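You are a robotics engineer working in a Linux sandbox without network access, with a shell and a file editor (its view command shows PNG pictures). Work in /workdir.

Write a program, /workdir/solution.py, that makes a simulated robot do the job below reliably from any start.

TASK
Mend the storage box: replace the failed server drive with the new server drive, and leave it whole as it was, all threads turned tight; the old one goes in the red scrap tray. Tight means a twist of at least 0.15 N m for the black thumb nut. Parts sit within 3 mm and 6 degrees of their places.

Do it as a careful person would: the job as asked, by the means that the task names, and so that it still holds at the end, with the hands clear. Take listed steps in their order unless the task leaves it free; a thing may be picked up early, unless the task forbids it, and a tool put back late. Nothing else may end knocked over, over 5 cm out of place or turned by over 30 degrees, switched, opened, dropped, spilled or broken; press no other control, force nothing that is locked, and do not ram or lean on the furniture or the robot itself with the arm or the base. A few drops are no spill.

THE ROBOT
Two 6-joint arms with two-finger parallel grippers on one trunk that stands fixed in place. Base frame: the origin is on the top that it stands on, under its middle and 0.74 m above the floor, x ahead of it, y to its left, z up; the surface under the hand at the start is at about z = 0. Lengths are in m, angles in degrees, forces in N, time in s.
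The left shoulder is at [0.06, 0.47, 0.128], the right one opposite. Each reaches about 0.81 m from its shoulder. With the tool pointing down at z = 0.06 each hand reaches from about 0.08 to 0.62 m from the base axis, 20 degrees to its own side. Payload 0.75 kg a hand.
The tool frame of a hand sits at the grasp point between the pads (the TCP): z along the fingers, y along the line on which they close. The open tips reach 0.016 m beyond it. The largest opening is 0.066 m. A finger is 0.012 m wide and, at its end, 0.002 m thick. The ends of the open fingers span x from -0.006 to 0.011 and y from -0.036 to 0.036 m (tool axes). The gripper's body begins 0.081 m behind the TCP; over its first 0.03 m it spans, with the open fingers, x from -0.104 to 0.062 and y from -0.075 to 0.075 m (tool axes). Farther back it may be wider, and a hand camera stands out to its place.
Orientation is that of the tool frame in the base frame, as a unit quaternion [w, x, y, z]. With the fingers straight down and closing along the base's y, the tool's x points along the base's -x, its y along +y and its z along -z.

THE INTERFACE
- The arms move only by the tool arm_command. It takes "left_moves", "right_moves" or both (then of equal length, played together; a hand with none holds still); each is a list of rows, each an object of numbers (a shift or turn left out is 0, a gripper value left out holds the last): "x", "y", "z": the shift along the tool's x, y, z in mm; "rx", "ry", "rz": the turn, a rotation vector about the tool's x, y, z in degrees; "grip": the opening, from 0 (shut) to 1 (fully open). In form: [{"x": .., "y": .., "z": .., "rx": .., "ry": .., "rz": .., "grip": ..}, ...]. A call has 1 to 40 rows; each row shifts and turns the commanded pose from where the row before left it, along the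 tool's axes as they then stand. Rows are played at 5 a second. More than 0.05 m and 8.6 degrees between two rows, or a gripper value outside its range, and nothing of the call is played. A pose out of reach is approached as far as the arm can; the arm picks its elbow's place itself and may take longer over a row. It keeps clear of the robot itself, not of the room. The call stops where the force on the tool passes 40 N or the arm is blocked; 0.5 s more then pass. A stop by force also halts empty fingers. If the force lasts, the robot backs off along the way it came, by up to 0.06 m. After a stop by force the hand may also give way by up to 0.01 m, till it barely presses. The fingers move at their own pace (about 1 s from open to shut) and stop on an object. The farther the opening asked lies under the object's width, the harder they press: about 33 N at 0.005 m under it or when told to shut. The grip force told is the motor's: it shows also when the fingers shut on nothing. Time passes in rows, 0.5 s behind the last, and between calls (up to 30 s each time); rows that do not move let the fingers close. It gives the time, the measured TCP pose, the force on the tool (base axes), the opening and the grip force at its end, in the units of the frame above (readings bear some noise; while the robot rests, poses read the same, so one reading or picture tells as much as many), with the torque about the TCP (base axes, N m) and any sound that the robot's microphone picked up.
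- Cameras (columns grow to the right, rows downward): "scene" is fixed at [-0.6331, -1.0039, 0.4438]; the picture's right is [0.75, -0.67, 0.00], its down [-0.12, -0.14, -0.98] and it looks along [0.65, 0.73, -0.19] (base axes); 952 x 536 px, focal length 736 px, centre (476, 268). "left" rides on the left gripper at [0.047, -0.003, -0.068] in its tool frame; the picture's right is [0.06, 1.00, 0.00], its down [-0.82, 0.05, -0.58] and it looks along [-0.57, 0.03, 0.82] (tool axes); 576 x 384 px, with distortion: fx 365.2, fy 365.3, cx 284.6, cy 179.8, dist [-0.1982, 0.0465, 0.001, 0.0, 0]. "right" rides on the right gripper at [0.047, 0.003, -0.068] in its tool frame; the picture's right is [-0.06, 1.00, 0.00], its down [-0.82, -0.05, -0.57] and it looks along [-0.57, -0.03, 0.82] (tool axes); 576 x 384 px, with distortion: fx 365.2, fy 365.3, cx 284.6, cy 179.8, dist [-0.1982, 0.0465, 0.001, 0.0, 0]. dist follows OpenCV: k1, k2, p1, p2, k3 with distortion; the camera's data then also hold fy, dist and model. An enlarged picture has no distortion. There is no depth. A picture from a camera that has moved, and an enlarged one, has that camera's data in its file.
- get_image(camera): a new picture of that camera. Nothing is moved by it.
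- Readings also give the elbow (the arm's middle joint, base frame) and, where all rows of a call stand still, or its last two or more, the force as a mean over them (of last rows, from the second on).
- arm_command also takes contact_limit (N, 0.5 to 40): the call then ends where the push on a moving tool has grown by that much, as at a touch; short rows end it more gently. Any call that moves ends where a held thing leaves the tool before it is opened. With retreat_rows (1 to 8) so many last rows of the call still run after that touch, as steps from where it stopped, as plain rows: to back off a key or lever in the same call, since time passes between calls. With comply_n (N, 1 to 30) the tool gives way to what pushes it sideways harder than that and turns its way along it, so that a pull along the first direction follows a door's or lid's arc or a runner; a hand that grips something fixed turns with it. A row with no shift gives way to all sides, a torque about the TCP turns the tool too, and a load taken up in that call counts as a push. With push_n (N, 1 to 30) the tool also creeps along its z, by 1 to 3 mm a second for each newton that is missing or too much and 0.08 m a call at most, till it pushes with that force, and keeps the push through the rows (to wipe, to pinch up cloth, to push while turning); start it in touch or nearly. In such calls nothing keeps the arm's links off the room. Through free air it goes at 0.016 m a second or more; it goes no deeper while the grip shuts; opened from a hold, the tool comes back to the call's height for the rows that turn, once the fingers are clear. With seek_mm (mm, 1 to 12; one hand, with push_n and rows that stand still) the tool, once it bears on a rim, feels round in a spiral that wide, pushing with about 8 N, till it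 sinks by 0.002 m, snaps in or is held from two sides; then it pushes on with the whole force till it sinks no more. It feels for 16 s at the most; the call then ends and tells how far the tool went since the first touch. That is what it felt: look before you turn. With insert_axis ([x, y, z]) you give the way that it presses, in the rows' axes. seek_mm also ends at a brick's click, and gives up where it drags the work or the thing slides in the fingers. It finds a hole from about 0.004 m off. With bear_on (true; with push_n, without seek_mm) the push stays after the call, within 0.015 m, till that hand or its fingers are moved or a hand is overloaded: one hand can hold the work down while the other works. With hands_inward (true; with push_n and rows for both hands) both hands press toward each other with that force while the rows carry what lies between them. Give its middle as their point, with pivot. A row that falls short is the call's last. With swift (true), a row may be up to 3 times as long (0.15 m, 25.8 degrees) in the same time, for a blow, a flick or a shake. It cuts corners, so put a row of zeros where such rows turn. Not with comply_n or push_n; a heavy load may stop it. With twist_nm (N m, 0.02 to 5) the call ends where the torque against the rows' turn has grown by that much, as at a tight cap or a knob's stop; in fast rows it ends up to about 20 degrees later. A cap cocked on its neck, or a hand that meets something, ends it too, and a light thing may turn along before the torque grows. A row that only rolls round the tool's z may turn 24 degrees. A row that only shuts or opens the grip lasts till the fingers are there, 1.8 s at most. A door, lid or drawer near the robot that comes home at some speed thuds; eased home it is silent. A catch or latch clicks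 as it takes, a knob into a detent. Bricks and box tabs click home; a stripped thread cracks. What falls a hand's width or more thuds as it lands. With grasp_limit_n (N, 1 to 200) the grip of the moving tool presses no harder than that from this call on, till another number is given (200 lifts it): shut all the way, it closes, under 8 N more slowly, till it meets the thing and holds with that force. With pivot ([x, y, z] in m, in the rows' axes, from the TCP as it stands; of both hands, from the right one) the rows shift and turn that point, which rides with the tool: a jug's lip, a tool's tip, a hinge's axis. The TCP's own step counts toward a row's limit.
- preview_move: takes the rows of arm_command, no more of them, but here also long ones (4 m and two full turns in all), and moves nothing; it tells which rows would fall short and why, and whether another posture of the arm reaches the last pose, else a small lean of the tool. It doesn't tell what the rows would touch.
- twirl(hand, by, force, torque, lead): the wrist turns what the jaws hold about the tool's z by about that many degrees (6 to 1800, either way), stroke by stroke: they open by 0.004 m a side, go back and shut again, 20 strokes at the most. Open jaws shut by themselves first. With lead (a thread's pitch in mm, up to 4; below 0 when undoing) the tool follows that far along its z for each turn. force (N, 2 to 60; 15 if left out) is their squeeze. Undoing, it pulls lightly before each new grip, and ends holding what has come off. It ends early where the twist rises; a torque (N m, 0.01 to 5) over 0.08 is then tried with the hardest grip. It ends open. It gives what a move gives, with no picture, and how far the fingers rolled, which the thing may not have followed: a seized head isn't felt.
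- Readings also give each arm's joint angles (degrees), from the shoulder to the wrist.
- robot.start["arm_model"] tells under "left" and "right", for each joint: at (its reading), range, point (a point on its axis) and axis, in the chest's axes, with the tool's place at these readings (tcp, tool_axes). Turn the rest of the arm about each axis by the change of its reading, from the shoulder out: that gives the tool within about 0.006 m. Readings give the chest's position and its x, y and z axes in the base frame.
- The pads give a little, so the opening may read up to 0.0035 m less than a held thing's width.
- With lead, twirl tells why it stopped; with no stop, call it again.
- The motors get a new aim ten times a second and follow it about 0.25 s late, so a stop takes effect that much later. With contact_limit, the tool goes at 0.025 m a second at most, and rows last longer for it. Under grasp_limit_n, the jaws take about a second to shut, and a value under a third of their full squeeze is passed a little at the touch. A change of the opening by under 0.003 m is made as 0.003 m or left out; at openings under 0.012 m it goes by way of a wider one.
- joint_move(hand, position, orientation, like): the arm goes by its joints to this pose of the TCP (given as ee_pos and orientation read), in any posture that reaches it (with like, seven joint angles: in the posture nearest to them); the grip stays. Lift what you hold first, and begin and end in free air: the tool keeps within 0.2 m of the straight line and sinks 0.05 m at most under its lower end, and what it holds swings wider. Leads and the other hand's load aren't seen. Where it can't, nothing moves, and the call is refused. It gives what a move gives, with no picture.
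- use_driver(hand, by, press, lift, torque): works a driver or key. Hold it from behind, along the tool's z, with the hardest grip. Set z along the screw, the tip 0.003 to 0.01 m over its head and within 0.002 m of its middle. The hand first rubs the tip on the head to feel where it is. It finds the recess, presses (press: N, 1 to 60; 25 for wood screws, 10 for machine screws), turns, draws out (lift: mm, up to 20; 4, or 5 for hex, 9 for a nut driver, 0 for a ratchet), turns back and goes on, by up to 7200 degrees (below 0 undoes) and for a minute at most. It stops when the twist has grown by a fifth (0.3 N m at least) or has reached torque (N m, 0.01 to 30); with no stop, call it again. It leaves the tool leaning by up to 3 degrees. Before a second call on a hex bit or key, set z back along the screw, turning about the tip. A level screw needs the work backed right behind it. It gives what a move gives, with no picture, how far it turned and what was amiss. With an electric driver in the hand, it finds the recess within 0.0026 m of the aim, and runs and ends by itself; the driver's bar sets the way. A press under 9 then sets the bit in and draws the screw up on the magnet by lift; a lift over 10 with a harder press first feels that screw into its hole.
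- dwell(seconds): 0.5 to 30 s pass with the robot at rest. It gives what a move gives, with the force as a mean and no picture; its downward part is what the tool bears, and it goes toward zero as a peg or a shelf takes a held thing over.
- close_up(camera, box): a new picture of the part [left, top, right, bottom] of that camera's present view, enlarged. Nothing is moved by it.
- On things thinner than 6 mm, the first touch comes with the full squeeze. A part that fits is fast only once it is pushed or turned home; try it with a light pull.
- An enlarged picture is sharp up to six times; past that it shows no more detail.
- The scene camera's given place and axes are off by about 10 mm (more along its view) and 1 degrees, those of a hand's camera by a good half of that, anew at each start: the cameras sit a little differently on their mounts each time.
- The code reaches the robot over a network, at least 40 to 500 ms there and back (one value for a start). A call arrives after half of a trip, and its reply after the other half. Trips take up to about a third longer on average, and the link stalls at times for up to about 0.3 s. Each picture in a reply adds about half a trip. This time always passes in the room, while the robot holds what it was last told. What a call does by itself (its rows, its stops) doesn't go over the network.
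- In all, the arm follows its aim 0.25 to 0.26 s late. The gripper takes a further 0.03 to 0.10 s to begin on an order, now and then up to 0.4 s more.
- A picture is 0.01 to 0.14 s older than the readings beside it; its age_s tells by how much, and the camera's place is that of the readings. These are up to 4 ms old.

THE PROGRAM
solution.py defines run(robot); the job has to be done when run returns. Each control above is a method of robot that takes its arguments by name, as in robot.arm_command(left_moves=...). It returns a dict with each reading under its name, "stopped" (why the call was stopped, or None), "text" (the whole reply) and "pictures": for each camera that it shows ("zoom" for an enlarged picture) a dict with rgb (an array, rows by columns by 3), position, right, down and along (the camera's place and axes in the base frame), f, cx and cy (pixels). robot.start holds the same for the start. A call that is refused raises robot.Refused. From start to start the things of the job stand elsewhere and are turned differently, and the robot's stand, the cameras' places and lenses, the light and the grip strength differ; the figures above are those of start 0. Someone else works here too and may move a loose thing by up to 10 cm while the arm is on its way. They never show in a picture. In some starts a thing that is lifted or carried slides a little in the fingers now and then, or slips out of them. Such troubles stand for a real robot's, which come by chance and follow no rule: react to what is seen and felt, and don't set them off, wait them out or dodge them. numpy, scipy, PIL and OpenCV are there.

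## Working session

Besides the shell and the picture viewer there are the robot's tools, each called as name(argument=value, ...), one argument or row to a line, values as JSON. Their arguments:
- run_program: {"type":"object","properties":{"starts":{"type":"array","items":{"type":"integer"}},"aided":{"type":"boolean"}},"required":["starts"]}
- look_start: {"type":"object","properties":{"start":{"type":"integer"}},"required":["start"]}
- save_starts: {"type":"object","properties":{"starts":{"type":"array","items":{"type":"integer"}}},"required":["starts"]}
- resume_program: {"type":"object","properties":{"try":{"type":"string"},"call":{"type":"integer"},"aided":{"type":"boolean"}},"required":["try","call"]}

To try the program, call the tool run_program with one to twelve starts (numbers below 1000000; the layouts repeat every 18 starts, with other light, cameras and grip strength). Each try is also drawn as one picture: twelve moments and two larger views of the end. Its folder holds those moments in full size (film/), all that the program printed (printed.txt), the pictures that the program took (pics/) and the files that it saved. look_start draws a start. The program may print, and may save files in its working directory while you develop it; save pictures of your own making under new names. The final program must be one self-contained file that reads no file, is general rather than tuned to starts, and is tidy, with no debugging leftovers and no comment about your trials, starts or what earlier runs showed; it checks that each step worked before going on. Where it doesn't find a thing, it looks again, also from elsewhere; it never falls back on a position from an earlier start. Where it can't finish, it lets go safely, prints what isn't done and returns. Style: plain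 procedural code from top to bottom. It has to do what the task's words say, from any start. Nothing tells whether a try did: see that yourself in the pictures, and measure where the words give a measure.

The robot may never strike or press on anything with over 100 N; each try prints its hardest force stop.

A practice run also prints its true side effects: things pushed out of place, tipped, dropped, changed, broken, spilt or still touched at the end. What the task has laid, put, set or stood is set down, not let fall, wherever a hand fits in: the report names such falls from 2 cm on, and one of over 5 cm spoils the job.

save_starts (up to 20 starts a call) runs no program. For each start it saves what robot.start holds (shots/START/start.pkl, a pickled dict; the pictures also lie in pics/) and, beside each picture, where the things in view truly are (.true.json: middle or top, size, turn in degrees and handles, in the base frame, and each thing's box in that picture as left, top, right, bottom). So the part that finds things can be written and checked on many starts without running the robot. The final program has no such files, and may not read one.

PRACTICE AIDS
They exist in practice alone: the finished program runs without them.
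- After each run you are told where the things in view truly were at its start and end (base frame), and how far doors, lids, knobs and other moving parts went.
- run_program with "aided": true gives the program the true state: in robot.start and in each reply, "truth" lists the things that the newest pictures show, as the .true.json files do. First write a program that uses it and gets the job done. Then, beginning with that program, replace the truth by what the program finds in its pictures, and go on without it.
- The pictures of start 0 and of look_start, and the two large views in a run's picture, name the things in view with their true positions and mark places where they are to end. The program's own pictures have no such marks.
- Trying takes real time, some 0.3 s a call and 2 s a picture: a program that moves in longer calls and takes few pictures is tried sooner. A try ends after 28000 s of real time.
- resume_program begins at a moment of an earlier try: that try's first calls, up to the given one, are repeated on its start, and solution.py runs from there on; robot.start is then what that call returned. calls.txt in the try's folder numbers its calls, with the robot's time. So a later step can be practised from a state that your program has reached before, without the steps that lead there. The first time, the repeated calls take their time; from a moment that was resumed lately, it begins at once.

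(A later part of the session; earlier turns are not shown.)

```bash
cd /workdir/dev; cat p8_skills.py
```

```text
# ---------------------------------------------------------------- looking

def survey(shift=0.0):
    """Take pictures all over the table from high above it."""
    pics = []
    for hand in SIDE:
        for k, (x, y) in enumerate(((0.26 - shift, 0.46), (0.38, 0.22 + shift), (0.16 + shift, 0.1))):
            for turn in (-135, -45, 45, 135)[::(-1)**k]:
                swing(hand, [upright(hand, [x, y * SIDE[hand], 0.32], turn + 600 * shift)], FULL_OPENING)
                pics.append(picture(hand))
        swing(hand, [rest_pose(hand)])
    return pics


def middle_of(name):
    """The middle of a part's upper half, and the distance from which it fits well into a picture."""
    corners = lattice(assembly(name), 1)
    low, high = corners.min(0), corners.max(0)
    distance = 0.16 + 0.4 * (high - low)[:2].max() + 0.12 * (name in S["fallen"])
    return apply(where(name), low + (high - low) * [0.5, 0.5, 0.75]), distance


def look_at(hand, name, earlier=(), faces=0):
    """A picture of a part from where the hand sees most of it, and from another side than the earlier pictures.

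    With faces, views along the part's x are preferred: they show the drives' labels.
    """
    if not riders(OTHER[hand]):
        park(OTHER[hand])
    target, distance = middle_of(name)
    sides = [unit(inv(pic["eye"])[:3, 3] - target) for pic in earlier if pic["hand"] == hand]

    def worth(T):
        side = unit((T @ S[hand]["mount"])[:3, 3] - target)
        new = min([0.8] + [np.linalg.norm(side - other) for other in sides])
        return (1 + edges_from(hand, T, name)) * new * (1 + faces * (side @ where(name)[:3, 0])**2)

    poses = viewpoints(hand, target, distance, (-15, 5, 25))
    if not poses:
        return []
    travel(hand, max(poses, key=worth), FULL_OPENING)
    return [picture(hand)]


def nearer_hands(name):
    return sorted(SIDE, key=lambda hand: np.linalg.norm(where(name)[:3, 3] - shoulder(hand)))


def locate(name, hand=None):
    """Find a part where it was last seen, else round about there, else anywhere on the table."""
    hand = hand or nearer_hands(name)[0]
    seated = S["parts"][name]["owner"] == "chassis"
    name = "chassis" if seated else name
    loosen(name, [3, 3, 0.2, 0.1, 0.1, 2])
    pics, feet = [], (0, 0.004) if "drive" in name else (0,)
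    for looker in (hand, hand, OTHER[hand]):
        new = look_at(looker, name, pics)
        pics += new
        if new and (see(new[0], name, 0.72) or len(pics) > 1 and identify(name, pics, feet)):
            return
    for looker in SIDE:
        park(looker)
    if not identify(name, pics + survey(), feet):
        if name in GRIP:
            S["fallen"][name] = GRIP[name]["width"]
        raise Trouble("the %s can't be found" % name)


def find_label(pics):
    """Tell which of the new drive's broad faces bears the label."""
    name, close = "new drive", []
    for hand in nearer_hands(name) * 3:
        for pic in look_at(hand, name, close, 20):
            close.append(pic)
            pics = pics + [dict(pic, eye=inv(where(hand + " camera")))] if see(pic, name) else pics
        label = label_votes(name, 1, pics) - label_votes(name, -1, pics)
        trace('label', label)
        if abs(label) > 0.9:
            break
    put(name, where(name) @ flat(0, 0, 180 * (label < 0)), [3, 3, 0.5, 0.5, 0.5, 2])


def inspect(name):
    """Pictures of a fallen part from four sides, as they are and, if it is small in them, enlarged."""
    pics, close, place = [], [], apply(where(name), centre_of(name))
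    for hand in np.repeat(nearer_hands(name), 4):
        for pic in look_at(hand, name, pics) if len(pics) < 4 else ():
            middle = np.clip(project(pic, apply(pic["eye"], place)), 60, np.array(pic["rgb"].shape[1::-1]) - 60)
            pics.append(pic)
            close.append(picture(hand, np.r_[middle - 60, middle + 60]) if name in NUTS else pic)
    for landmark in ("chassis", "tray"):
        loosen(landmark, [2, 2, 0, 0, 0, 1])
        review(pics, landmark)
    review(pics + close)
    return pics, close


def changes_on_table(name):
    """Look all over the table again, for what may be the part and wasn't there at first."""
    for hand in SIDE:
        park(hand)
    loosen("chassis", [3, 3, 0, 0, 0, 2])
    pics = survey()
    review(pics, "chassis")
    return [evidence(pic, name, before) for pic, before in zip(pics, S["survey"])]


def find_fallen(name):
    """Find a fallen part in whatever pose: where it was let go, else round about there, else anywhere on the table."""
    spots, views, changes = np.vstack([level(z, 0.01).reshape(-1, 3) for z in np.arange(0.008, 0.22, 0.016)]), [], []
    for attempt in range(11):
        for look in range(3):  # what shows aside of where it was sought gets another look
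            place, (pics, close) = apply(where(name), centre_of(name)), inspect(name)
            away = np.linalg.norm((spots - place)[:, :2], axis=1)
            near = [evidence(pic, name, rim=rim) for pic in close for rim in (0.015, 0.005)]
            poses = likely_poses(name, near + (views + changes) * (name not in NUTS), spots[away < 0.05])
            matches = pics and (choose_pose(name, close, poses)
                                or name in NUTS and choose_pose(name, close, resting_poses(name)))
            aside = np.linalg.norm(apply(where(name), centre_of(name)) - place)
            if matches and aside < 0.06:
                return
            views += [evidence(pic, name) for pic in pics]
            if not matches and (look or aside < 0.02):
                break
        changes += changes_on_table(name) if attempt == 1 else []
        views, changes = ([played_down(view, place, 0.04 * bool(attempt)) for view in group]
                          for group in (views, changes))
        within = spots[away < (2 if attempt else 0.25)]
        for pose, _ in likely_poses(name, changes + views * (attempt % 2 == 0), within)[:1]:
            put(name, pose, FIXED)
    raise Trouble("the fallen %s can't be found" % name)


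def watch(hand, name, axis):
    """Bring the other hand to where it sees both the box and the part held over it, along an axis of the box."""
    other, target = OTHER[hand], apply(where("chassis"), [0, 0, 0.14])

    def worth(T):
        across = abs(unit((T @ S[other]["mount"])[:3, 3] - target) @ where("chassis")[:3, axis])
        return edges_from(other, T, name) * edges_from(other, T, "chassis")**0.5 * (0.1 + across**2)

    poses = viewpoints(other, target, 0.27, (10, 25, 40, 55))
    if poses:
        travel(other, max(poses, key=worth), FULL_OPENING)
    return [hand] + [other] * bool(poses)


def check_hold(name, hands):
    """Measure anew how a part sits in the fingers; the cameras of these hands look at it, and at the box if near."""
    pics = [picture(looker) for looker in hands]
    near = np.linalg.norm(where(name)[:2, 3] - where("chassis")[:2, 3]) < 0.12
    start, fits = (S["x"], S["P"]), []
    for slip in (0.7, 4):
        S["x"], S["P"] = start[0].copy(), start[1].copy()
        give(name, slip * np.array([1, 0.1, 1, 0.15, 1.5, 0.15]))  # it slides and turns in the plane of the pads
        matches = [see(pic, name, 0.6) for pic in pics]
        fits.append((sum(np.array([found["count"], found["score"]]) for found in matches if found), S["x"], S["P"]))
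    S["x"], S["P"] = fits[int(np.all(0.96 * fits[1][0] > fits[0][0]))][1:]  # a long slide has to fit clearly better
    loosen("chassis", [0.4, 0.4, 0, 0, 0, 0.15])
    for pic in pics if near else ():
        see(pic, "chassis", 0.6)


# ---------------------------------------------------------------- taking and setting down

def carrying(name, pose):
    """The tool pose that puts a held part at a pose."""
    return pose @ inv(S["parts"][name]["pose"] @ nudge(value(name)))


def glance(hand, name, least):
    """Tell whether a part shows right under the hand, and refine its place."""
    pic, seated = picture(hand), S["parts"][name]["owner"] == "chassis"
    give("chassis" if seated else name, [1, 1, 0, 0, 0, 0.5], where("chassis" if seated else name)[:3, 3])
    return any([seated and see(pic, "chassis"), see(pic, name, least)])


def reach_for(hand, name, hold):
    """Bring the open fingers round a part, looking on the way; close by, the hand's shadow hides some of its edges."""
    def grasp(height=0.0):
        return backed(name, where(name) @ hold, height)

    park(OTHER[hand])
    travel(hand, grasp(0.04) if name in S["fallen"] else lifted(hand, grasp(), grasp()[2, 3] + 0.05), opening_for(name))
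    confirmed = name in S["missed"] and np.linalg.norm(gap(where(name), S["missed"].pop(name))[:3]) < 8
    for height, least in ((0.022, 0.55), (0, 0.48), (None, 0.4)):
        if not glance(hand, name, least) and not confirmed and name not in S["fallen"]:
            S["missed"][name] = where(name)
            raise Trouble("the %s isn't where it was" % name)
        if height is not None:
            line(hand, grasp(height), 8)
            settle(hand, lambda: grasp(height), [1, 1, 2 if height else 1, 0.7, 0.7, 1], tries=5)


def close_on(hand, name):
    set_grip(hand, 0)
    if not holding(hand, name):
        set_grip(hand, opening_for(name))
        line(hand, backed(name, where(hand), 0.04), 8, free=False)
        raise Trouble("the fingers didn't close on the " + name)


def pull_up(hand, name, start, forces):
    """Pull a part straight up from the tool pose start, harder and harder; tells whether it came along."""
    q = readings_for(hand, start)
    for force in forces:
        S["heard"], free_rise = "", gap(forward(hand, q + leaning_on(hand, [0, 0, force])), forward(hand, q))[2]
        stopped, rise = bear(hand, q, force), gap(where(hand), start)[2]
        trace('pull', force, gap(where(hand), start), 'of %.0f' % free_rise, S["reply"][hand + "_contact_force"], S[hand]["width"])
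        if not holding(hand, name):
            return False
        if S["heard"] or rise > 0.6 * free_rise:
            bear(hand, readings_for(hand, raised(start, rise / 1000)), 0)
            return True
        if stopped:
            break
    bear(hand, q, 0)
    return False


def hold_down(hand, T):
    """Lean on the box with the shut fingertips, at the tool pose T in the box's frame."""
    for k in range(3):
        (line if k else travel)(hand, run_up(where("chassis") @ T)[k], opening=0)
        see(picture(hand), "chassis", 0.6)
    settle(hand, lambda: run_up(where("chassis") @ T)[-1], [1.5, 1.5, 4, 2, 2, 2], tries=4)
    line(hand, raised(where("chassis") @ T, -0.004), 3, free=False, contact_limit=6)
    bear(hand, S[hand]["q"], -30)
    trace('held down', offset(where("chassis") @ T, where(hand)), S["reply"][hand + "_contact_force"])


def unplug(hand, name):
    """Pull a drive off its plug; if that takes more than the box weighs, the other hand holds the box down."""
    start, held, other = where(hand), inv(where(hand)) @ where(name), OTHER[hand]
    free = pull_up(hand, name, start, (10, 14, 18))
    T = None if free or not holding(hand, name) else pressing_pose(other)
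    if T is not None:
        hold_down(other, inv(where("chassis")) @ T)
        free = pull_up(hand, name, start, (24, 29, 34, 39, 44))
        bear(other, S[other]["q"], 0)
        for pose in run_up(T)[::-2]:
            line(other, pose, 10, free=False)
    if not free:
        S["barred"] = [(hand, name, "chassis")] * (T is None and holding(hand, name))
        set_grip(hand, GRIP[name]["opening"])
        line(hand, raised(where(hand), 0.04), 8)
        raise Trouble("the %s doesn't come free" % name)
    put(name, held, [1, 0.3, 1, 0.4, 1, 0.4], hand)
    park(other)


def holes_of(name):
    """The lower mouths of a part's two holes, in the box's frame."""
    depth = ROD_TIP - SEAT[name][2, 3] - ON_RODS[name]
    return apply(inv(where("chassis")) @ where(name), [[s * ROD, 0, depth] for s in BOTH])


def level_on_rod(hand, name):
    """A part that hangs askew on a rod binds there: turn it level about that hole, so that no corner comes down."""
    T, corners = where(name), corners_of(name)
    aside, hole = min((np.hypot(abs(hole[0]) - ROD, hole[1]), tuple(hole)) for hole in holes_of(name))
    if aside < 0.012 and 0.85 < abs(T[2, 2]) < np.cos(np.radians(1.5)):
        goal = nudge(np.r_[ORIGIN, tipping(T[:3, 2] * np.sign(T[2, 2]))], apply(where("chassis"), hole)) @ T
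        goal = raised(goal, max((apply(T, corners) - apply(goal, corners))[:, 2].max(), 0))
        line(hand, carrying(name, goal), 2, free=False, contact_limit=12)


def pick(hand, name, hold):
    """Take a part and lift it clear; one that fell may be caught on the box, and is lifted the more gently."""
    owner = S["parts"][name]["owner"]
    reach_for(hand, name, hold)
    close_on(hand, name)
    start = where(hand)
    if owner and "drive" in name:
        unplug(hand, name)
    else:
        hand_to(name, hand, np.full(6, 0.4))
    top = start[2, 3] + (GRIP[name]["lift"] if owner else 0.04)
    for limit in (12, 12, 14, 16, 18, 20) if name in S["fallen"] else (20, 22, 24, 26, 28, 30):
        if name in ON_RODS:
            level_on_rod(hand, name)
        rise = max(top - where(hand)[2, 3], 0.01)
        stopped = line(hand, raised(where(hand), rise), 5, free=False, contact_limit=limit)
        check_hold(name, [hand])
        if not stopped and where(hand)[2, 3] > top - 0.016:
            return
    line(hand, start, 5, free=False, contact_limit=12)
    let_go(hand, name, owner)
    raise Trouble("the %s is caught and can't be lifted" % name)


def unhook(hand, name):
    """Open the fingers by stages; a pad that has caught on the handle and drags it along is scraped off lengthwise."""
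    for opening, force in ((0.03, 12), (0.042, 15), (0.054, 18), (0.066, 20)):
        before = where(name)
        set_grip(hand, opening)
        loosen(name, [1, 5, 0.5, 0.5, 0.5, 1])
        dragged = not see(picture(hand), name, 0.6) or abs(offset(before, where(name), [0, 0, 0.1])[1]) > 3.5
        trace('unhook', offset(before, where(name), [0, 0, 0.1]))
        if not dragged:
            return
        T, shifts = where(hand), np.outer(np.sin(np.linspace(0, 2 * np.pi, 13)), 0.014 * before[:3, 0])
        path = [readings_for(hand, frame(shift) @ T) + leaning_on(hand, [0, 0, -force]) for shift in shifts]
        play(hand, path + [readings_for(hand, T)], free=False)
        loosen(name, [8, 3, 0.5, 0.5, 0.5, 2])
        see(picture(hand), name, 0.6)


def let_go(hand, name, owner=None):
    """Open the fingers and draw them straight up off a part."""
    hand_to(name, owner, [0.7, 0.7, 1, 0.5, 0.5, 0.5])
    if name == "hood" and name not in S["fallen"]:
        unhook(hand, name)
    set_grip(hand, max(opening_for(name), S[hand]["width"]))
    T = where(hand)
    line(hand, backed(name, T, 0.04) if name in S["fallen"] else lifted(hand, T, T[2, 3] + 0.045), 8)


def tip_down(hand, name):
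    """Lower a part that leans on one end, in an arc about that end; it turns between the pads meanwhile."""
< truncated lines 324-351 >
...(name, goals):
    """Take a part with a hand that reaches one of the goals(), if need be by way of the table; gives hand and goal."""
    for _ in range(2):
        choice = choose_grasp(name, where(name), goals())
        locate(name, choice and choice[0])
        choice = choose_grasp(name, where(name), goals())
        if choice:
            pick(choice[0], name, choice[1])
            return choice[0], choice[2]
        choice = choose_grasp(name, where(name))
        if not choice:
            break
        pick(choice[0], name, choice[1])
        lay_aside(choice[0], name, goals())
    raise Trouble("the %s is out of reach" % name)


def drag(hand, name, T, way):
    """Press on a part with the shut fingertips, at the tool pose T, and draw it along a way."""
    park(OTHER[hand])
    hold = inv(where(name)) @ T
    travel(hand, backed(name, T, 0.04), 0)
    glance(hand, name, 0.5)
    line(hand, backed(name, where(name) @ hold, 0.006), 8)
    settle(hand, lambda: raised(where(name) @ hold, 0.005), [1, 1, 2, 2, 2, 2], tries=5)
    path = [frame(share * way) @ where(name) @ hold for share in np.r_[0, 0, np.linspace(0, 1, 20)]]
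    play(hand, [readings_for(hand, pose) + leaning_on(hand, [0, 0, -5]) for pose in path], free=False)
    trace('dragged', gap(where(hand), path[-1]), S["reply"][hand + "_contact_force"])
    line(hand, backed(name, path[-1], 0.04), 8, free=False)
    put(name, frame(way) @ where(name), FIXED)


def recover(name):
    """Find a fallen part and move it, by stages if need be, till it stands on the bare table or lies in its place."""
    for stage in range(6):
        find_fallen(name)
        pose = where(name)
        stands = pose[2, 2] > 0.98
        roomy = under(distances(terrain(0, [name]) > 0), apply(pose, corners_of(name))).min() > 0.015
        if alike(name, pose, seat_of(name)) and abs(off_seat(name)[2]) < 3:
            return hand_to(name, "chassis", FIXED)
        if stands and roomy or name == "old drive" and in_tray(name, pose):
            return
        push = name == "bar" and roomy and abs(pose[2, 2]) < 0.2 and stage % 3 < 2 and choose_drag(name, topple=True)
        pinch = not push and choose_pinch(name)
        push = push or not pinch and not roomy and choose_drag(name)
        if pinch:
            hand, hold, S["fallen"][name] = pinch
            pick(hand, name, hold)
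            lay_aside(hand, name)
        elif push:
            drag(push[0], name, *push[1:])
        elif stands:
            return
        else:
            raise Trouble("the fallen %s is out of reach" % name)
    raise Trouble("the fallen %s can't be set upright" % name)


def seat_of(name, height=0.0):
    return where("chassis") @ raised(S["seat"][name], height)


def off_seat(name):
    """How far a part lies from its seat."""
    return offset(seat_of(name), where(name))


def feel_about(hand, T, force, width):
    """Lean on what lies under the tool pose T and rub to and fro, so that a hole finds its rod."""
    out = unit((T[:3, 3] - shoulder(hand)) * [1, 1, 0])
    side, lean = np.cross([0, 0, 1], out), leaning_on(hand, [0, 0, -force])
    path = [readings_for(hand, T), readings_for(hand, T) + lean]
    for k in range(1, 33):
        shift = min(1, k / 8) * np.sin(k * np.pi / 2) * out + np.interp(k, [0, 8, 24, 32], [0, 1, -1, 0]) * side
        path.append(readings_for(hand, frame(width * shift) @ T) + lean)
    play(hand, path, free=False)


# ---------------------------------------------------------------- the steps of the job

def take_off(name):
    """Lift the hood, the fan bridge or the clamp bar off the rods and lay it on the table."""
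    if S["parts"][name]["owner"] != "chassis":
        return locate(name)
    hand, _ = fetch(name, tuple)
    lay_aside(hand, name)


def put_on(name):
    """Thread the clamp bar, the fan bridge or the hood onto the rods and let it down to its seat."""
    hand, _ = fetch(name, lambda: [seat_of(name)])
    tips = ON_RODS[name]

    def over(height):
        return carrying(name, seat_of(name, height))

    travel(hand, over(GRIP[name]["lift"]))
    lookers = watch(hand, name, 1)
    check_hold(name, lookers)
    settle(hand, lambda: over(GRIP[name]["lift"]), [2, 2, 5, 1, 1, 0.7], tries=4)
    for attempt in range(6):
        line(hand, over(tips + 0.005), 6, free=False)
        check_hold(name, lookers)
        settle(hand, lambda: over(tips + 0.003), [0.8, 0.8, 1.5, 0.6, 0.4, 0.3], tries=6)
        feel_about(hand, over(tips), 2.5 + 0.3 * attempt, 0.002 + 0.0004 * attempt)
        line(hand, over(tips - 0.003), 2, free=False)
        check_hold(name, lookers)
        if holes_of(name)[:, 2].max() < ROD_TIP - 0.0015:
            break
    else:
        line(hand, over(GRIP[name]["lift"]), 6, free=False)
        park(OTHER[hand])
        raise Trouble("the %s doesn't go onto the rods" % name)
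    for _ in range(4):
        line(hand, over(-0.001), 3, free=False, contact_limit=12)
        if off_seat(name)[2] < 4:
            break
        feel_about(hand, over(off_seat(name)[2] / 1000), 1.5, 0.001)
    let_go(hand, name, "chassis")
    confirm_seat(name, lookers)


def looks_seated(name, pics):
    """Measure a part and the box, each by itself, and tell whether the part lies on its seat."""
    hand_to(name, None, [1, 1, 2, 1, 1, 0.5])
    loosen("chassis", [1, 1, 0, 0, 0, 0.4])
    seen = [(see(pic, "chassis"), see(pic, name, 0.6))[1] for pic in pics]
    hand_to(name, "chassis", FIXED)
    trace('seat', off_seat(name))
    return any(seen) and (np.abs(off_seat(name)) < [6, 6, 3, 2, 1.5, 3]).all()


def confirm_seat(name, lookers):
    """Check that a part has come all the way down, where rods or guides centre it; from then on it counts as seated."""
    pics = [picture(looker) for looker in lookers]
    further = (looks_seated(name, look_at(hand, name, pics)) for hand in nearer_hands("chassis"))
    if not looks_seated(name, pics) and not any(further):
        raise Trouble("the %s isn't in its place" % name)
    absorb("chassis", name, ORIGIN, S["seat"][name], np.diag([1, 1, 1, 1, 1, 4.0]))
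    put(name, S["seat"][name], SEATED, "chassis")


def grip_nut(hand, name, turn):
    """Turn the open fingers back round a nut, till the wrist stands at turn, centre them on it and shut them."""
    def grasp():
        return upright(hand, apply(where(name), [0, 0, GRIP[name]["height"]]), turn)

    set_grip(hand, 0.036)
    roll(hand, S[hand]["q"][5] * SIDE[hand] - readings_for(hand, grasp())[5] * SIDE[hand])
    glance(hand, name, 0.5)
    settle(hand, grasp, [0.8, 0.8, 1, 0.6, 0.6, 6], tries=5)
    close_on(hand, name)


def turn_nut(hand, name, turn, pause=0):
    torque = roll(hand, turn, pause)
    part = S["parts"][name]
    part["pose"] = raised(part["pose"], -PITCH * turn / 360)
    part["pose"][2, 3] = np.clip(part["pose"][2, 3], 0.151, 0.156)
    return torque


def comes_off(hand):
    """Pull lightly at a nut, again and again; one that its thread still holds is left as it was."""
    start, q = where(hand), S[hand]["q"]
    for force in (2, 2, 3, 3, 3):
        rise = gap(where(hand), start)[2] / 1000
        play(hand, [readings_for(hand, raised(start, rise + 0.0015)) + leaning_on(hand, [0, 0, force])], free=False)
        trace('pull', force, gap(where(hand), start)[:3], S["reply"][hand + "_contact_force"])
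        if gap(where(hand), start)[2] > 3.5:
            return True
    play(hand, [q], free=False)
    return False


def reach_for_nut(name, turn):
    """Bring a hand round a nut that is on its rod; gives that hand."""
    choice = choose_grasp(name, where(name))
    locate(name, choice and choice[0])
    choice = choose_grasp(name, where(name))
    if not choice:
        raise Trouble("the %s is out of reach" % name)
    grasp = upright(choice[0], apply(where(name), [0, 0, GRIP[name]["height"]]), turn)
    reach_for(choice[0], name, inv(where(name)) @ grasp)
    return choice[0]


def unscrew(name):
    """Undo a thumb nut and lay it on the table."""
    if S["parts"][name]["owner"] != "chassis":
        return locate(name)
    hand = reach_for_nut(name, -STROKE / 2)
    for _ in range(16):
        grip_nut(hand, name, -STROKE / 2)
        turn_nut(hand, name, -STROKE)
        if S["parts"][name]["pose"][2, 3] > 0.1545 and holding(hand, name) and comes_off(hand):
            break
    else:
        raise Trouble("the %s doesn't come off" % name)
    put(name, inv(raised(downward(ORIGIN, 0), GRIP[name]["height"])), [1, 0.3, 1, 0.5, 0.5, 0], hand)
    line(hand, raised(where(hand), GRIP[name]["lift"]), 5)
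    lay_aside(hand, name)


def start_nut(name):
    """Set a thumb nut on its rod and turn it till the thread holds it; gives the hand that is still on it."""
    hand, _ = fetch(name, lambda: [seat_of(name) @ flat(0, 0, yaw) for yaw in range(0, 360, 60)])

    def over(height):
        T = upright(hand, seat_of(name, 0.006 + height)[:3, 3], STROKE / 2)
        return frame(-T[:3, :3] @ (inv(where(hand)) @ where(name))[:3, 3]) @ T

    travel(hand, over(0.02))
    for attempt in range(5):
        check_hold(name, [hand])
        held = inv(where(hand)) @ where(name)
        if np.linalg.norm(held[:2, 3]) > 0.003 or held[2, 2] > -np.cos(np.radians(5)):
            raise Trouble("the %s sits askew in the fingers" % name)
        line(hand, over(0.004), 5)
        settle(hand, lambda: over(0.003), [0.6, 0.6, 1.5, 0.6, 0.6, 6], tries=6)
        line(hand, over(0), free=False)
        play(hand, [readings_for(hand, over(-0.0005)) + leaning_on(hand, [0, 0, -3])], free=False)
        trace('nut down', off_seat(name), S["reply"][hand + "_contact_force"])
        if attempt:
            feel_about(hand, over(-0.0005), 3, 0.001 + 0.0005 * attempt)
        roll(hand, STROKE)
        if not comes_off(hand):
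            put(name, raised(S["seat"][name], 0.0045), SEATED, "chassis")
            return hand
        line(hand, raised(where(hand), 0.012), 5)
        swing(hand, [over(0.015)])
    S["fallen"][name] = GRIP[name]["width"]  # to be looked over: it may be upside down
    raise Trouble("the %s doesn't take the thread" % name)


def screw_on(name):
    """Put a thumb nut on its rod and turn it till the twist has risen enough over that of the free thread."""
    hand = reach_for_nut(name, STROKE / 2) if S["parts"][name]["owner"] == "chassis" else start_nut(name)
    running, enough, rises = S["running"].setdefault((hand, name), []), TIGHT, [0, 0]
    for _ in range(16):
        grip_nut(hand, name, STROKE / 2)
        turned, peak = 0, 0
        while turned < STROKE:
            step = 10 if max(rises[-4:]) > 0.07 else 100 if S["parts"][name]["pose"][2, 3] > 0.1522 else 30
            step = min(step, STROKE - turned)
            twist, turned = turn_nut(hand, name, step, 2), turned + step
            running += [min(twist, 0.15)] * (len(running) < 12)
            rises.append(twist - np.median(running))
            peak = max(peak, rises[-1])
            trace('twist %s %d %d %.2f %.2f w %.4f' % (name, _, turned, twist, rises[-1], S[hand]["width"]))
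            if sorted(rises)[-3] > enough:  # single readings are noisy
                set_grip(hand, GRIP[name]["opening"])
                line(hand, raised(where(hand), 0.04), 8)
                return confirm_seat(name, [hand])
            if S[hand]["width"] < 0.0207 or peak > max(0.15, rises[-1] + 0.12):  # the fingers slide: grip anew
                enough = max(enough - 0.015, 0.18)
                break
    raise Trouble("the %s doesn't get tight" % name)


def find_failed_drive():
    """Tell the bay of the drive with the red stripe, and which way the drives' labels face."""
    pics, stripe = [], [[0, y, 0.1] for y in np.linspace(-0.025, 0.025, 9)]
    for hand in nearer_hands("chassis") * 3:
        for pic in look_at(hand, "chassis", pics, 20 * bool(pics)):
            see(pic, "chassis")
            pics.append(dict(pic, eye=inv(where(hand + " camera"))))
        red = [count_colour(pics, apply(where(bay), stripe), "red")[1].sum() for bay in BAYS]
        label = label_votes(BAYS[-1], 1, pics) - label_votes(BAYS[0], -1, pics)
        trace('red', red, 'label', label)
        if sorted(red)[-1] > 6 + 2 * sorted(red)[-2] and abs(label) > 0.9:
            break
    else:
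        raise Trouble("the failed drive can't be told from the others")
    for bay in BAYS:
        S["seat"][bay] = SEAT[bay] @ flat(0, 0, 180 * (label < 0))
        put(bay, S["seat"][bay], SEATED, "chassis")
    bay = BAYS[int(np.argmax(red))]
    del S["parts"][bay]
    S["seat"]["old drive"] = S["seat"]["new drive"] = S["seat"][bay]
    put("old drive", S["seat"][bay], SEATED, "chassis")


def tray_spots():
    return [where("tray") @ flat(x, y, yaw, 0.004)
            for x, y in ((0, 0), (-0.02, -0.035), (-0.02, 0.035), (0.02, -0.035), (0.02, 0.035))
            for yaw in range(0, 360, 45)]


def scrap_old_drive():
    """Pull the failed drive and stand it in the tray."""
    locate("tray")
    if in_tray("old drive", where("old drive")):
        return
    hand, spot = fetch("old drive", tray_spots)
    spot = inv(where("tray")) @ spot
    travel(hand, carrying("old drive", where("tray") @ raised(spot, 0.05)))
    if not see(picture(hand), "tray", 0.6):
        raise Trouble("the tray isn't where it was")
    set_down(hand, "old drive", where("tray") @ spot)


def fit_new_drive():
    """Slide the new drive into the empty bay and press it home."""
    name = "new drive"
    hand, _ = fetch(name, lambda: [seat_of(name)])

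    def over(height):
        return carrying(name, seat_of(name, height))

    travel(hand, over(GRIP[name]["lift"]))
    lookers = watch(hand, name, 0)
    heights = [GRIP[name]["lift"], 0.065]
    for attempt in range(5):
        for height in heights:
            line(hand, over(height), 8, free=False)
            check_hold(name, lookers)
            settle(hand, lambda: over(height), [1, 1, 4, 0.7, 0.7, 1], [0, 0, 0.1], tries=5)
        S["heard"] = ""
        line(hand, over(0.002), 5, free=False, contact_limit=12)
        if off_seat(name)[2] > 6:
            feel_about(hand, over(off_seat(name)[2] / 1000), 4, 0.003 + 0.0007 * attempt)
            line(hand, over(0.002), 5, free=False, contact_limit=12 + 2 * attempt)
        if off_seat(name)[2] < 6:
            break
        heights = [off_seat(name)[2] / 1000 + 0.006]
    else:
        line(hand, over(GRIP[name]["lift"]), 6, free=False)
        raise Trouble("the new drive doesn't go into its bay")
    for force in (12, 18, 24, 30, 35, 40, 45):
        stopped = bear(hand, readings_for(hand, over(0)), -force)
        trace('push', force, off_seat(name), S["reply"][hand + "_contact_force"], S["heard"])
        if S["heard"] or stopped:
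            break
    snapped = bool(S["heard"])
    bear(hand, readings_for(hand, over(0)), 0)
    let_go(hand, name, "chassis")
    confirm_seat(name, lookers)
    if not snapped:
        raise Trouble("the new drive hasn't snapped home")
```

```bash
cd /workdir/dev; cat p9_job.py; cat snap.sh
```

```text
def get_ready():
    """Raise the hands, and learn how each camera sees its own fingers."""
    for hand in SIDE:
        line(hand, raised(where(hand), max(0.32 - where(hand)[2, 3], 0.005)))
        swing(hand, [rest_pose(hand)])
    for hand in SIDE:
        for opening in (0.03, FULL_OPENING):
            set_grip(hand, opening)
            pic = picture(hand)
            see_fingers(pic)
        if pic["rgb"].std() < 5:
            raise Trouble("the %s camera shows nothing" % hand)
        S[hand]["lens"] = dict(pic, hidden=finger_mask(pic, pic["eye"] @ where(hand), FULL_OPENING))
        S[hand]["black"] = np.median(pic["rgb"][S[hand]["lens"]["hidden"] > 0], 0).astype(np.float32)


def find_things():
    """Find the box, the tray and the new drive, and map what else stands on the table."""
    put("chassis", flat(9, 9, -90), FIXED)
    for name in ("hood",) + NUTS:
        put(name, SEAT[name], SEATED, "chassis")
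    pics, missing = [], {"chassis": 0, "tray": 0, "new drive": 0.004}
    for shift in (0, 0.04, -0.04):
        pics += survey(shift)
        missing = {name: foot for name, foot in missing.items() if not identify(name, pics, (foot,))}
        if not missing:
            break
    else:
        raise Trouble("can't find: " + ", ".join(missing))
    S["survey"] = pics[:]
    put("holder", raised(where("new drive"), -0.004), FIXED)
    S["heights"] = survey_heights(pics, {"chassis": 0.04, "tray": 0.02, "holder": 0.03})
    find_label(pics)
    close = []
    for hand in ["left"] * 3 + ["right"] * 3:
        for pic in look_at(hand, "chassis", close):
            see(pic, "chassis", 0.7)
            close.append(pic)


def uncover(*names):
    for name in names:
        put(name, SEAT[name], SEATED, "chassis")


def free_hands():
    """Set down whatever a hand still holds, and draw both hands back."""
    for hand in sorted(SIDE, key=lambda hand: len(riders(hand))):
        for name in riders(hand):
            lay_aside(hand, name)
        if S[hand]["width"] < 0.06:
            set_grip(hand, S[hand]["width"] + 0.008)
        park(hand)


def let_down():
    """As a last resort, lower what a hand holds till it rests on something, and let go there."""
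    for hand in SIDE:
        for name in riders(hand):
            height = apply(where(name), corners_of(name))[:, 2].min()
            line(hand, raised(where(hand), -height), 5, free=False, contact_limit=12)
            let_go(hand, name)


STEPS = [("getting ready", get_ready), ("finding the things", find_things),
         ("undoing the left nut", unscrew, "left nut"), ("undoing the right nut", unscrew, "right nut"),
         ("taking off the hood", take_off, "hood"), ("", uncover, "bridge", "bar", *BAYS),
         ("taking off the fan bridge", take_off, "bridge"), ("taking off the clamp bar", take_off, "bar"),
         ("finding the failed drive", find_failed_drive), ("scrapping the failed drive", scrap_old_drive),
         ("fitting the new drive", fit_new_drive), ("putting on the clamp bar", put_on, "bar"),
         ("putting on the fan bridge", put_on, "bridge"), ("putting on the hood", put_on, "hood"),
         ("tightening the left nut", screw_on, "left nut"), ("tightening the right nut", screw_on, "right nut"),
         ("drawing back the hands", free_hands)]


def carry_out(step, *args):
    """Do a step, starting it over with free hands after a trouble; tells whether it got done."""
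    for again in range(6):
        try:
            if again:
                free_hands()
                for name in list(S["fallen"]):
                    recover(name)
                    del S["fallen"][name]
                    if name == "new drive" and not S["parts"][name]["owner"]:
                        find_label([])
            step(*args)
            return True
        except Exception as trouble:  # a refused call, or a picture that makes no sense, is met in the same way
            print("Trouble:", trouble)
    return False


def give_up(steps):
    """Leave things safe, and tell what isn't done."""
    for way_out in (free_hands, let_down, free_hands):
        try:
            way_out()
        except Exception as trouble:
            print("Trouble:", trouble)
    print("Not done:", ", ".join(title for title, *_ in steps if title))


def run(robot):
    begin(robot)
    for k, (_, step, *args) in enumerate(STEPS):
        if not carry_out(step, *args):
            return give_up(STEPS[k:])
    print("The box is mended.")
#!/bin/bash
# freezes the dev code and points solution.py at it; $1 = extra python line(s) put into run()
D=/workdir/snaps/$(date +%d%H%M%S); mkdir -p $D; cp /workdir/dev/p[0-9]_*.py /workdir/dev/devaid.py $D/
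sed "s#/workdir/dev/#$D/#g" /workdir/dev/core.py > $D/core.py
cat > /workdir/solution.py <<EOT
import sys; sys.path.insert(0,'$D')
from core import *
import core
def run(robot):
    ${1:-job(Spy(robot))}
EOT
echo $D
```

```bash
cd /workdir/dev; sed -n 320,356p p8_skills.py; cat t_moved.py; cat ed.py
```

```text
def tip_down(hand, name):
    """Lower a part that leans on one end, in an arc about that end; it turns between the pads meanwhile."""
    T, corners = where(hand) @ frame([0, 0, PAD]), apply(where(name), corners_of(name))
    foot, turn, back = corners[corners[:, 2].argmin()], tipping(where(name)[:3, 2]), tipping(-T[:3, 2])
    path = [frame(apply(nudge(np.r_[ORIGIN, share * turn], foot), T[:3, 3]), rot(0.7 * share * back) @ T[:3, :3])
            for share in np.linspace(0, 0.95, 25)]
    put(name, inv(path[-1] @ frame([0, 0, -PAD])) @ nudge(np.r_[ORIGIN, 0.95 * turn], foot) @ where(name), SEATED, hand)
    play(hand, [readings_for(hand, pose @ frame([0, 0, -PAD])) for pose in path], free=False, contact_limit=15)


def set_down(hand, name, pose):
    travel(hand, carrying(name, raised(pose, 0.04)))
    check_hold(name, [hand])
    if not line(hand, carrying(name, raised(pose, 0.008)), 8, free=False, contact_limit=32):
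        settle(hand, lambda: carrying(name, raised(pose, 0.008)), [3, 3, 1.5, 0.8, 0.8, 3], tries=4)
        line(hand, carrying(name, raised(pose, -0.0015)), 3, free=False, contact_limit=12)
    if pose[2, 2] > 0 and abs(pose[2, 0]) > 0.2 and name in ON_RODS and side_by_side(where(hand)):
        tip_down(hand, name)
    let_go(hand, name)
    if name not in S["fallen"]:
        put(name, flat(*where(name)[:2, 3], heading(where(name)), pose[2, 3]), [1.5, 1.5, 0.5, 0.2, 0.2, 1])
        if not see(picture(hand), name, 0.6):
            locate(name, hand)


def lay_aside(hand, name, goals=()):
    set_down(hand, name, free_spot(hand, name, goals))


def fetch(name, goals):
    """Take a part with a hand that reaches one of the goals(), if need be by way of the table; gives hand and goal."""
    for _ in range(2):
        choice = choose_grasp(name, where(name), goals())
        locate(name, choice and choice[0])
        choice = choose_grasp(name, where(name), goals())
        if choice:
# displace laid-down parts as 'someone' would; is there still a grasp and a way?
import sys,glob,re
from core import *
import core
core.trace=lambda *a:0
rng=np.random.default_rng(1); tot={}
for d in sorted(sum([glob.glob('/workdir/runs/%s*'%p) for p in sys.argv[1:]],[])):
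    run=d.split('/')[-1]; txt=open(d+'/trace.txt').read(); out=[]
    for step,name in ((11,'bar'),(12,'bridge'),(13,'hood'),(14,'left nut'),(15,'right nut'),(10,'new drive')):
        m=re.search(r'CHECKPOINT call (\d+)\n ==== STEP %d '%step,txt)
        if not m: continue
        restore(None,run,int(m.group(1)))
        for h in SIDE: S[h]['q']=readings_for(h,rest_pose(h))
        T=where(name); space=distances(terrain(0,[name])>0); bad=0; n=0
        if name=='new drive': continue
        for k in range(8):
            P=frame(rng.uniform(0.05,0.1)*rot([0,0,45*k+rng.uniform(0,45)])[0])@T
            if under(space,apply(P,lattice(MODEL[name],0.01))).min()<0.005: continue
            put(name,P,FIXED); n+=1; c=choose_grasp(name,P,[seat_of(name)]) or choose_grasp(name,P)
            if not c:
                bad+=1; out.append('%s r%.2f>%.2f gap%.0f'%(name,min(np.linalg.norm((T[:3,3]-shoulder(h))[:2]) for h in SIDE),min(np.linalg.norm((P[:3,3]-shoulder(h))[:2]) for h in SIDE),1000*under(space,apply(P,lattice(MODEL[name],0.01))).min()))
        t=tot.setdefault(name,[0,0]); t[0]+=bad; t[1]+=n
    print(run,'; '.join(out),flush=True)
print(tot)
def sub(p,a,b):
    p='/workdir/dev/'+p; s=open(p).read(); assert s.count(a)==1,(p,a,s.count(a)); open(p,'w').write(s.replace(a,b))
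def cut(p,a,b,new):
    p='/workdir/dev/'+p; s=open(p).read(); assert s.count(a)==1,(p,a,s.count(a)); i=s.index(a); j=s.index(b,i) if b else len(s); open(p,'w').write(s[:i]+new+s[j:])
```

```bash
cd /workdir/dev; cat devaid.py | head -150
```

```text
np.set_printoptions(precision=1,suppress=True,linewidth=200)
import traceback
DEV=dict(n=0,calls=0,truth={},base='',time=0,depth=0,live=False)
def trace(*a):
    if DEV['live']:
        with open('trace.txt','a') as f: print(' '*DEV['depth']+'',*a,file=f)
    else: print(*a)
class Spy:
    def __init__(s,r): s.r=r; s.start=r.start; s.Refused=r.Refused; note_truth(r.start); DEV['live']=True
    def __getattr__(s,k):
        f=getattr(s.r,k)
        def g(**kw):
            r=f(**kw); DEV['calls']+=1; note_truth(r)
            if 'time' in r:
                DEV['time']=r['time']
                extra=r['text'].split('chest axes')[1].split('\n',1)[1:]
                if r.get('stopped'): trace('[%d STOPPED] %s'%(DEV['calls'],r['stopped']))
                if extra and 'mean' not in extra[0][:40] and 'head pan' not in extra[0][:40] or extra and 'heard' in extra[0]: trace('[%d %s] %s'%(DEV['calls'],k,extra[0].replace('\n',' | ')[:330]))
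            return r
        return g
def note_truth(r):
    if r.get('truth'): DEV['truth']=r['truth']
HEAVY=('robot','reply','heights','survey')
def state(full=False):
    st={k:v for k,v in S.items() if k not in(('robot','reply','survey') if full else HEAVY)}
    for h in SIDE:
        if h in st and not full: st[h]={k:v for k,v in st[h].items() if k!='lens'}
        elif h in st and 'lens' in st[h]: st[h]=dict(st[h],lens={k:v for k,v in st[h]['lens'].items() if k not in('channels','colours','fits')})
    return copy.deepcopy(st)
def checkpoint(tag):
    take_reply(S['robot'].dwell(seconds=0.5))
    pickle.dump((state(True),dict(DEV)),open('ck_%d.pkl'%DEV['calls'],'wb')); trace('CHECKPOINT',tag,'call',DEV['calls'],'time',DEV['time'])
def restore(robot,run,call):
    st,dv=pickle.load(open('/workdir/runs/%s/ck_%d.pkl'%(run,call),'rb')); S.clear(); S.update(st); DEV.update(dv); DEV['n']=0; DEV['calls']=call; DEV['depth']=0
    if robot is not None: S['robot']=Spy(robot); take_reply(robot.start)
    else: DEV['live']=False
_picture=picture
def picture(hand,box=None):
    pic=_picture(hand,box); DEV['n']+=1; pic['n']=DEV['n']
    p={k:v for k,v in pic.items() if k not in('rgb','hidden','colours','channels')}; p['png']=cv2.imencode('.png',pic['rgb'])[1]
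    pickle.dump((p,state(),DEV['truth']),open('pic%03d.pkl'%DEV['n'],'wb')); return pic
def loadpic(run,n,keep_state=False):
    p,st,tr=pickle.load(open('/workdir/runs/%s/pic%03d.pkl'%(run,n),'rb')); p['rgb']=cv2.imdecode(p.pop('png'),1)
    if not keep_state: S.clear(); S.update(st); DEV['truth']=tr
    p['hidden']=finger_mask(p,inv(where(p['hand']+' camera'))@where(p['hand']),st[p['hand']]['width']); return p
_match=match
def match(*a):
    DEV['last']=f=_match(*a); return f
_measure=measure
def measure(pic,name,edges_at,centre,least,each=0):
    T=inv(where(pic['hand']+' camera'))@where(name); r=_measure(pic,name,edges_at,centre,least,each); f=DEV['last']
    if f is None: trace('pic',pic.get('n'),name,'no edges')
    else:
        trace('pic',pic.get('n'),pic['hand'][0],name,'%.2f n%d e%.2f'%(f['score'],f['count'],f['each way']),offset(T,f['pose'],centre),'' if r else 'REJECTED')
        pic.setdefault('fits',{})[name]=f
        if DEV['live']: cv2.imwrite('fit%03d.jpg'%pic['n'],overlay(pic)[:,:,::-1])
    return r
def overlay(pic,sc=1,g=1):
    im=cv2.resize((255*(pic['rgb']/255.)**g).astype(np.uint8),None,fx=sc,fy=sc,interpolation=cv2.INTER_CUBIC)
    for f in pic.get('fits',{}).values():
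        for u,ok in zip(f['pixels'],f['good']):
            cv2.circle(im,tuple(int(a) for a in np.round(((u+.5)*sc-.5)*4)),3,(0,255,0) if ok else (255,0,255),-1,cv2.LINE_AA,2)
    return im
def truth(name):
    return [t for t in DEV['truth'] if name in t['name'] and 'centre' in t]
def spread(name):
    k=S['block'][name]; return np.sqrt(S['P'][k,k])
def brief(a):
    if isinstance(a,np.ndarray) and a.shape==(4,4): return '(%.0f %.0f %.0f y%.0f t%.0f)'%(*a[:3,3]*1000,heading(a),np.degrees(np.arccos(min(1,abs(a[2,2])))))
    if isinstance(a,(str,bool,int,np.bool_)) or a is None: return str(a)
    if isinstance(a,float): return '%.4g'%a
    if isinstance(a,tuple) and len(a)<4: return ' '.join(map(brief,a))
    if isinstance(a,np.ndarray) and a.size<7: return str(a)
    return '.'
def logged(name,after=None):
    f=globals()[name]
    def g(*a,**k):
        if not DEV['live']: return f(*a,**k)
        if not after: trace('>',name,*map(brief,a),'#%d'%DEV['calls'])
        DEV['depth']+=1
        try: r=f(*a,**k)
        finally: DEV['depth']-=1
        if after: trace('=',name,*[brief(x) for x in a[:2]],'->',brief(r),after(*a),'#%d'%DEV['calls'])
        return r
    globals()[name]=g
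def feel(h): return 'F%s w%.1f'%(np.array(S['reply'][h+'_contact_force']),S[h]['width']*1000)
for _n in 'locate pick unplug hold_down set_down fetch watch reach_for let_go confirm_seat identify survey free_hands start_nut'.split(): logged(_n)
logged('travel',lambda h,T,*a:str(gap(where(h),T)[:3])+' '+feel(h))
logged('line',lambda h,T,*a:str(gap(where(h),T)[:3])+' '+feel(h))
logged('settle',lambda h,G,*a:str(gap(where(h),G())))
logged('feel_about',lambda h,T,*a:str(gap(where(h),T))+' '+feel(h))
logged('comes_off',lambda h:feel(h))
logged('close_on',lambda h,n:feel(h))
logged('choose_grasp',lambda *a:'')
logged('free_spot',lambda *a:'')
logged('check_hold',lambda n,*a:'off seat '+str(off_seat(n)) if n in S['seat'] else '')
def save_ck(): pickle.dump((state(True),dict(DEV)),open('ck_%d.pkl'%DEV['calls'],'wb'))
def wrap_step(k,title,step):
    def g(*args):
        trace('==== STEP',k,title,'#%d t%.0f'%(DEV['calls'],DEV['time'])); DEV['step']=k
        try: step(*args)
        except Exception as e:
            if not isinstance(e,(Trouble,S['robot'].Refused)): print('BUG',traceback.format_exc()[-700:])
            print('step',k,'#%d'%DEV['calls'],end=' '); trace('TROUBLE',e,[f.name for f in traceback.extract_tb(e.__traceback__)][1:]); compare('trouble'); save_ck(); raise
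        if title: compare('step'); save_ck(); trace('CHECKPOINT call',DEV['calls'])
    return g
STEPS=[(t,wrap_step(k,t,f),*a) for k,(t,f,*a) in enumerate(STEPS)]
job=run
def run_steps(first=0,last=99):
    for title,step,*args in STEPS[first:last]:
        if not carry_out(step,*args): return print('gave up',title)

TRUE={'chassis':('chassis',.0785),'hood':('hood',.056),'bridge':('bridge',.009),'bar':('clamp bar',.007),'tray':('tray',.0175),'old drive':('failed',.05),'new drive':('new server',.05),'left nut':('thumb',.0075),'right nut':('thumb',.0075)}
def compare(tag):
    r=S['robot'].get_image(camera='scene'); cv2.imwrite('scene%04d_%s.jpg'%(DEV['calls'],tag),r['pictures']['scene']['rgb'][:,:,::-1]); out=[]
    for n,(key,z) in TRUE.items():
        if n in S['parts'] and truth(key):
            c=apply(where(n),[0,0,z]); t=min(truth(key),key=lambda t:np.linalg.norm(t['centre']-c)); d=(c-t['centre'])*1000
            out.append('%s%s%s'%(n,np.round(d).astype(int),' TILT%d'%t['tilt'] if t['tilt']>3 else '')+(' at %s'%t['centre'] if np.abs(d).max()>14 else ''))
    trace('TRUTH',tag,' '.join(out))
def nuts_true(tag):
    S['robot'].get_image(camera='scene')
    print(tag,[(t['name'][-8:],t['centre'],t.get('turn'),t.get('yaw'),t['tilt']) for t in truth('thumb')+truth('hood')])
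def exp_nuts(robot):
    begin(Spy(robot)); run_steps(0,2); nuts_true('start'); print(truth('thumb')[0])
    for n in NUTS: carry_out(screw_on,n); nuts_true('tightened original '+n)
    for n in NUTS: carry_out(unscrew,n)
    for n in NUTS[::-1]: carry_out(screw_on,n); nuts_true('refitted '+n)
    for n in NUTS:
        h=reach_for_nut(n,0); grip_nut(h,n,0); r=[]
        for k in range(14): r.append(round(float(turn_nut(h,n,-10,2)),2))
        print('undo',n,r); set_grip(h,0.04); line(h,raised(where(h),0.04),8); nuts_true('undone')
    free_hands()

# ---- injected drops (practice only): DEV['drop'] = rows of carrying left before the fingers let go
_command=command
def command(hand,rows,free=True,**o):
    if riders(hand) and DEV.get('drop') is not None and len(rows)>2 and DEV.get('dropname',riders(hand)[0]) in riders(hand):
        k=DEV['drop']; DEV['drop']-=len(rows)-2
        if DEV['drop']<0:
            DEV['drop']=None; rows=[dict(r) for r in rows[:k+3]]; rows[k]['grip']=min(1,(S[hand]['width']+0.012)/0.066)
            take_reply(S['robot'].arm_command(**{hand+'_moves':rows+[{'x':0}]*2})); n=riders(hand)[0]
            trace('INJECTED DROP',n,brief(where(n))); DEV['dropped']=brief(where(n)); rows=[{'grip':0}]; free=True; o={}
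    return _command(hand,rows,free,**o)
def true_of(name):
    S['robot'].get_image(camera='scene'); c=truth(TRUE[name][0])
    for h in SIDE:
        S['robot'].get_image(camera=h); c=c+truth(TRUE[name][0])
    return min(c,key=lambda t:np.linalg.norm(np.array(t['centre'])[:2]-where(name)[:2,3])) if c else None
def exp_drops(robot):
```

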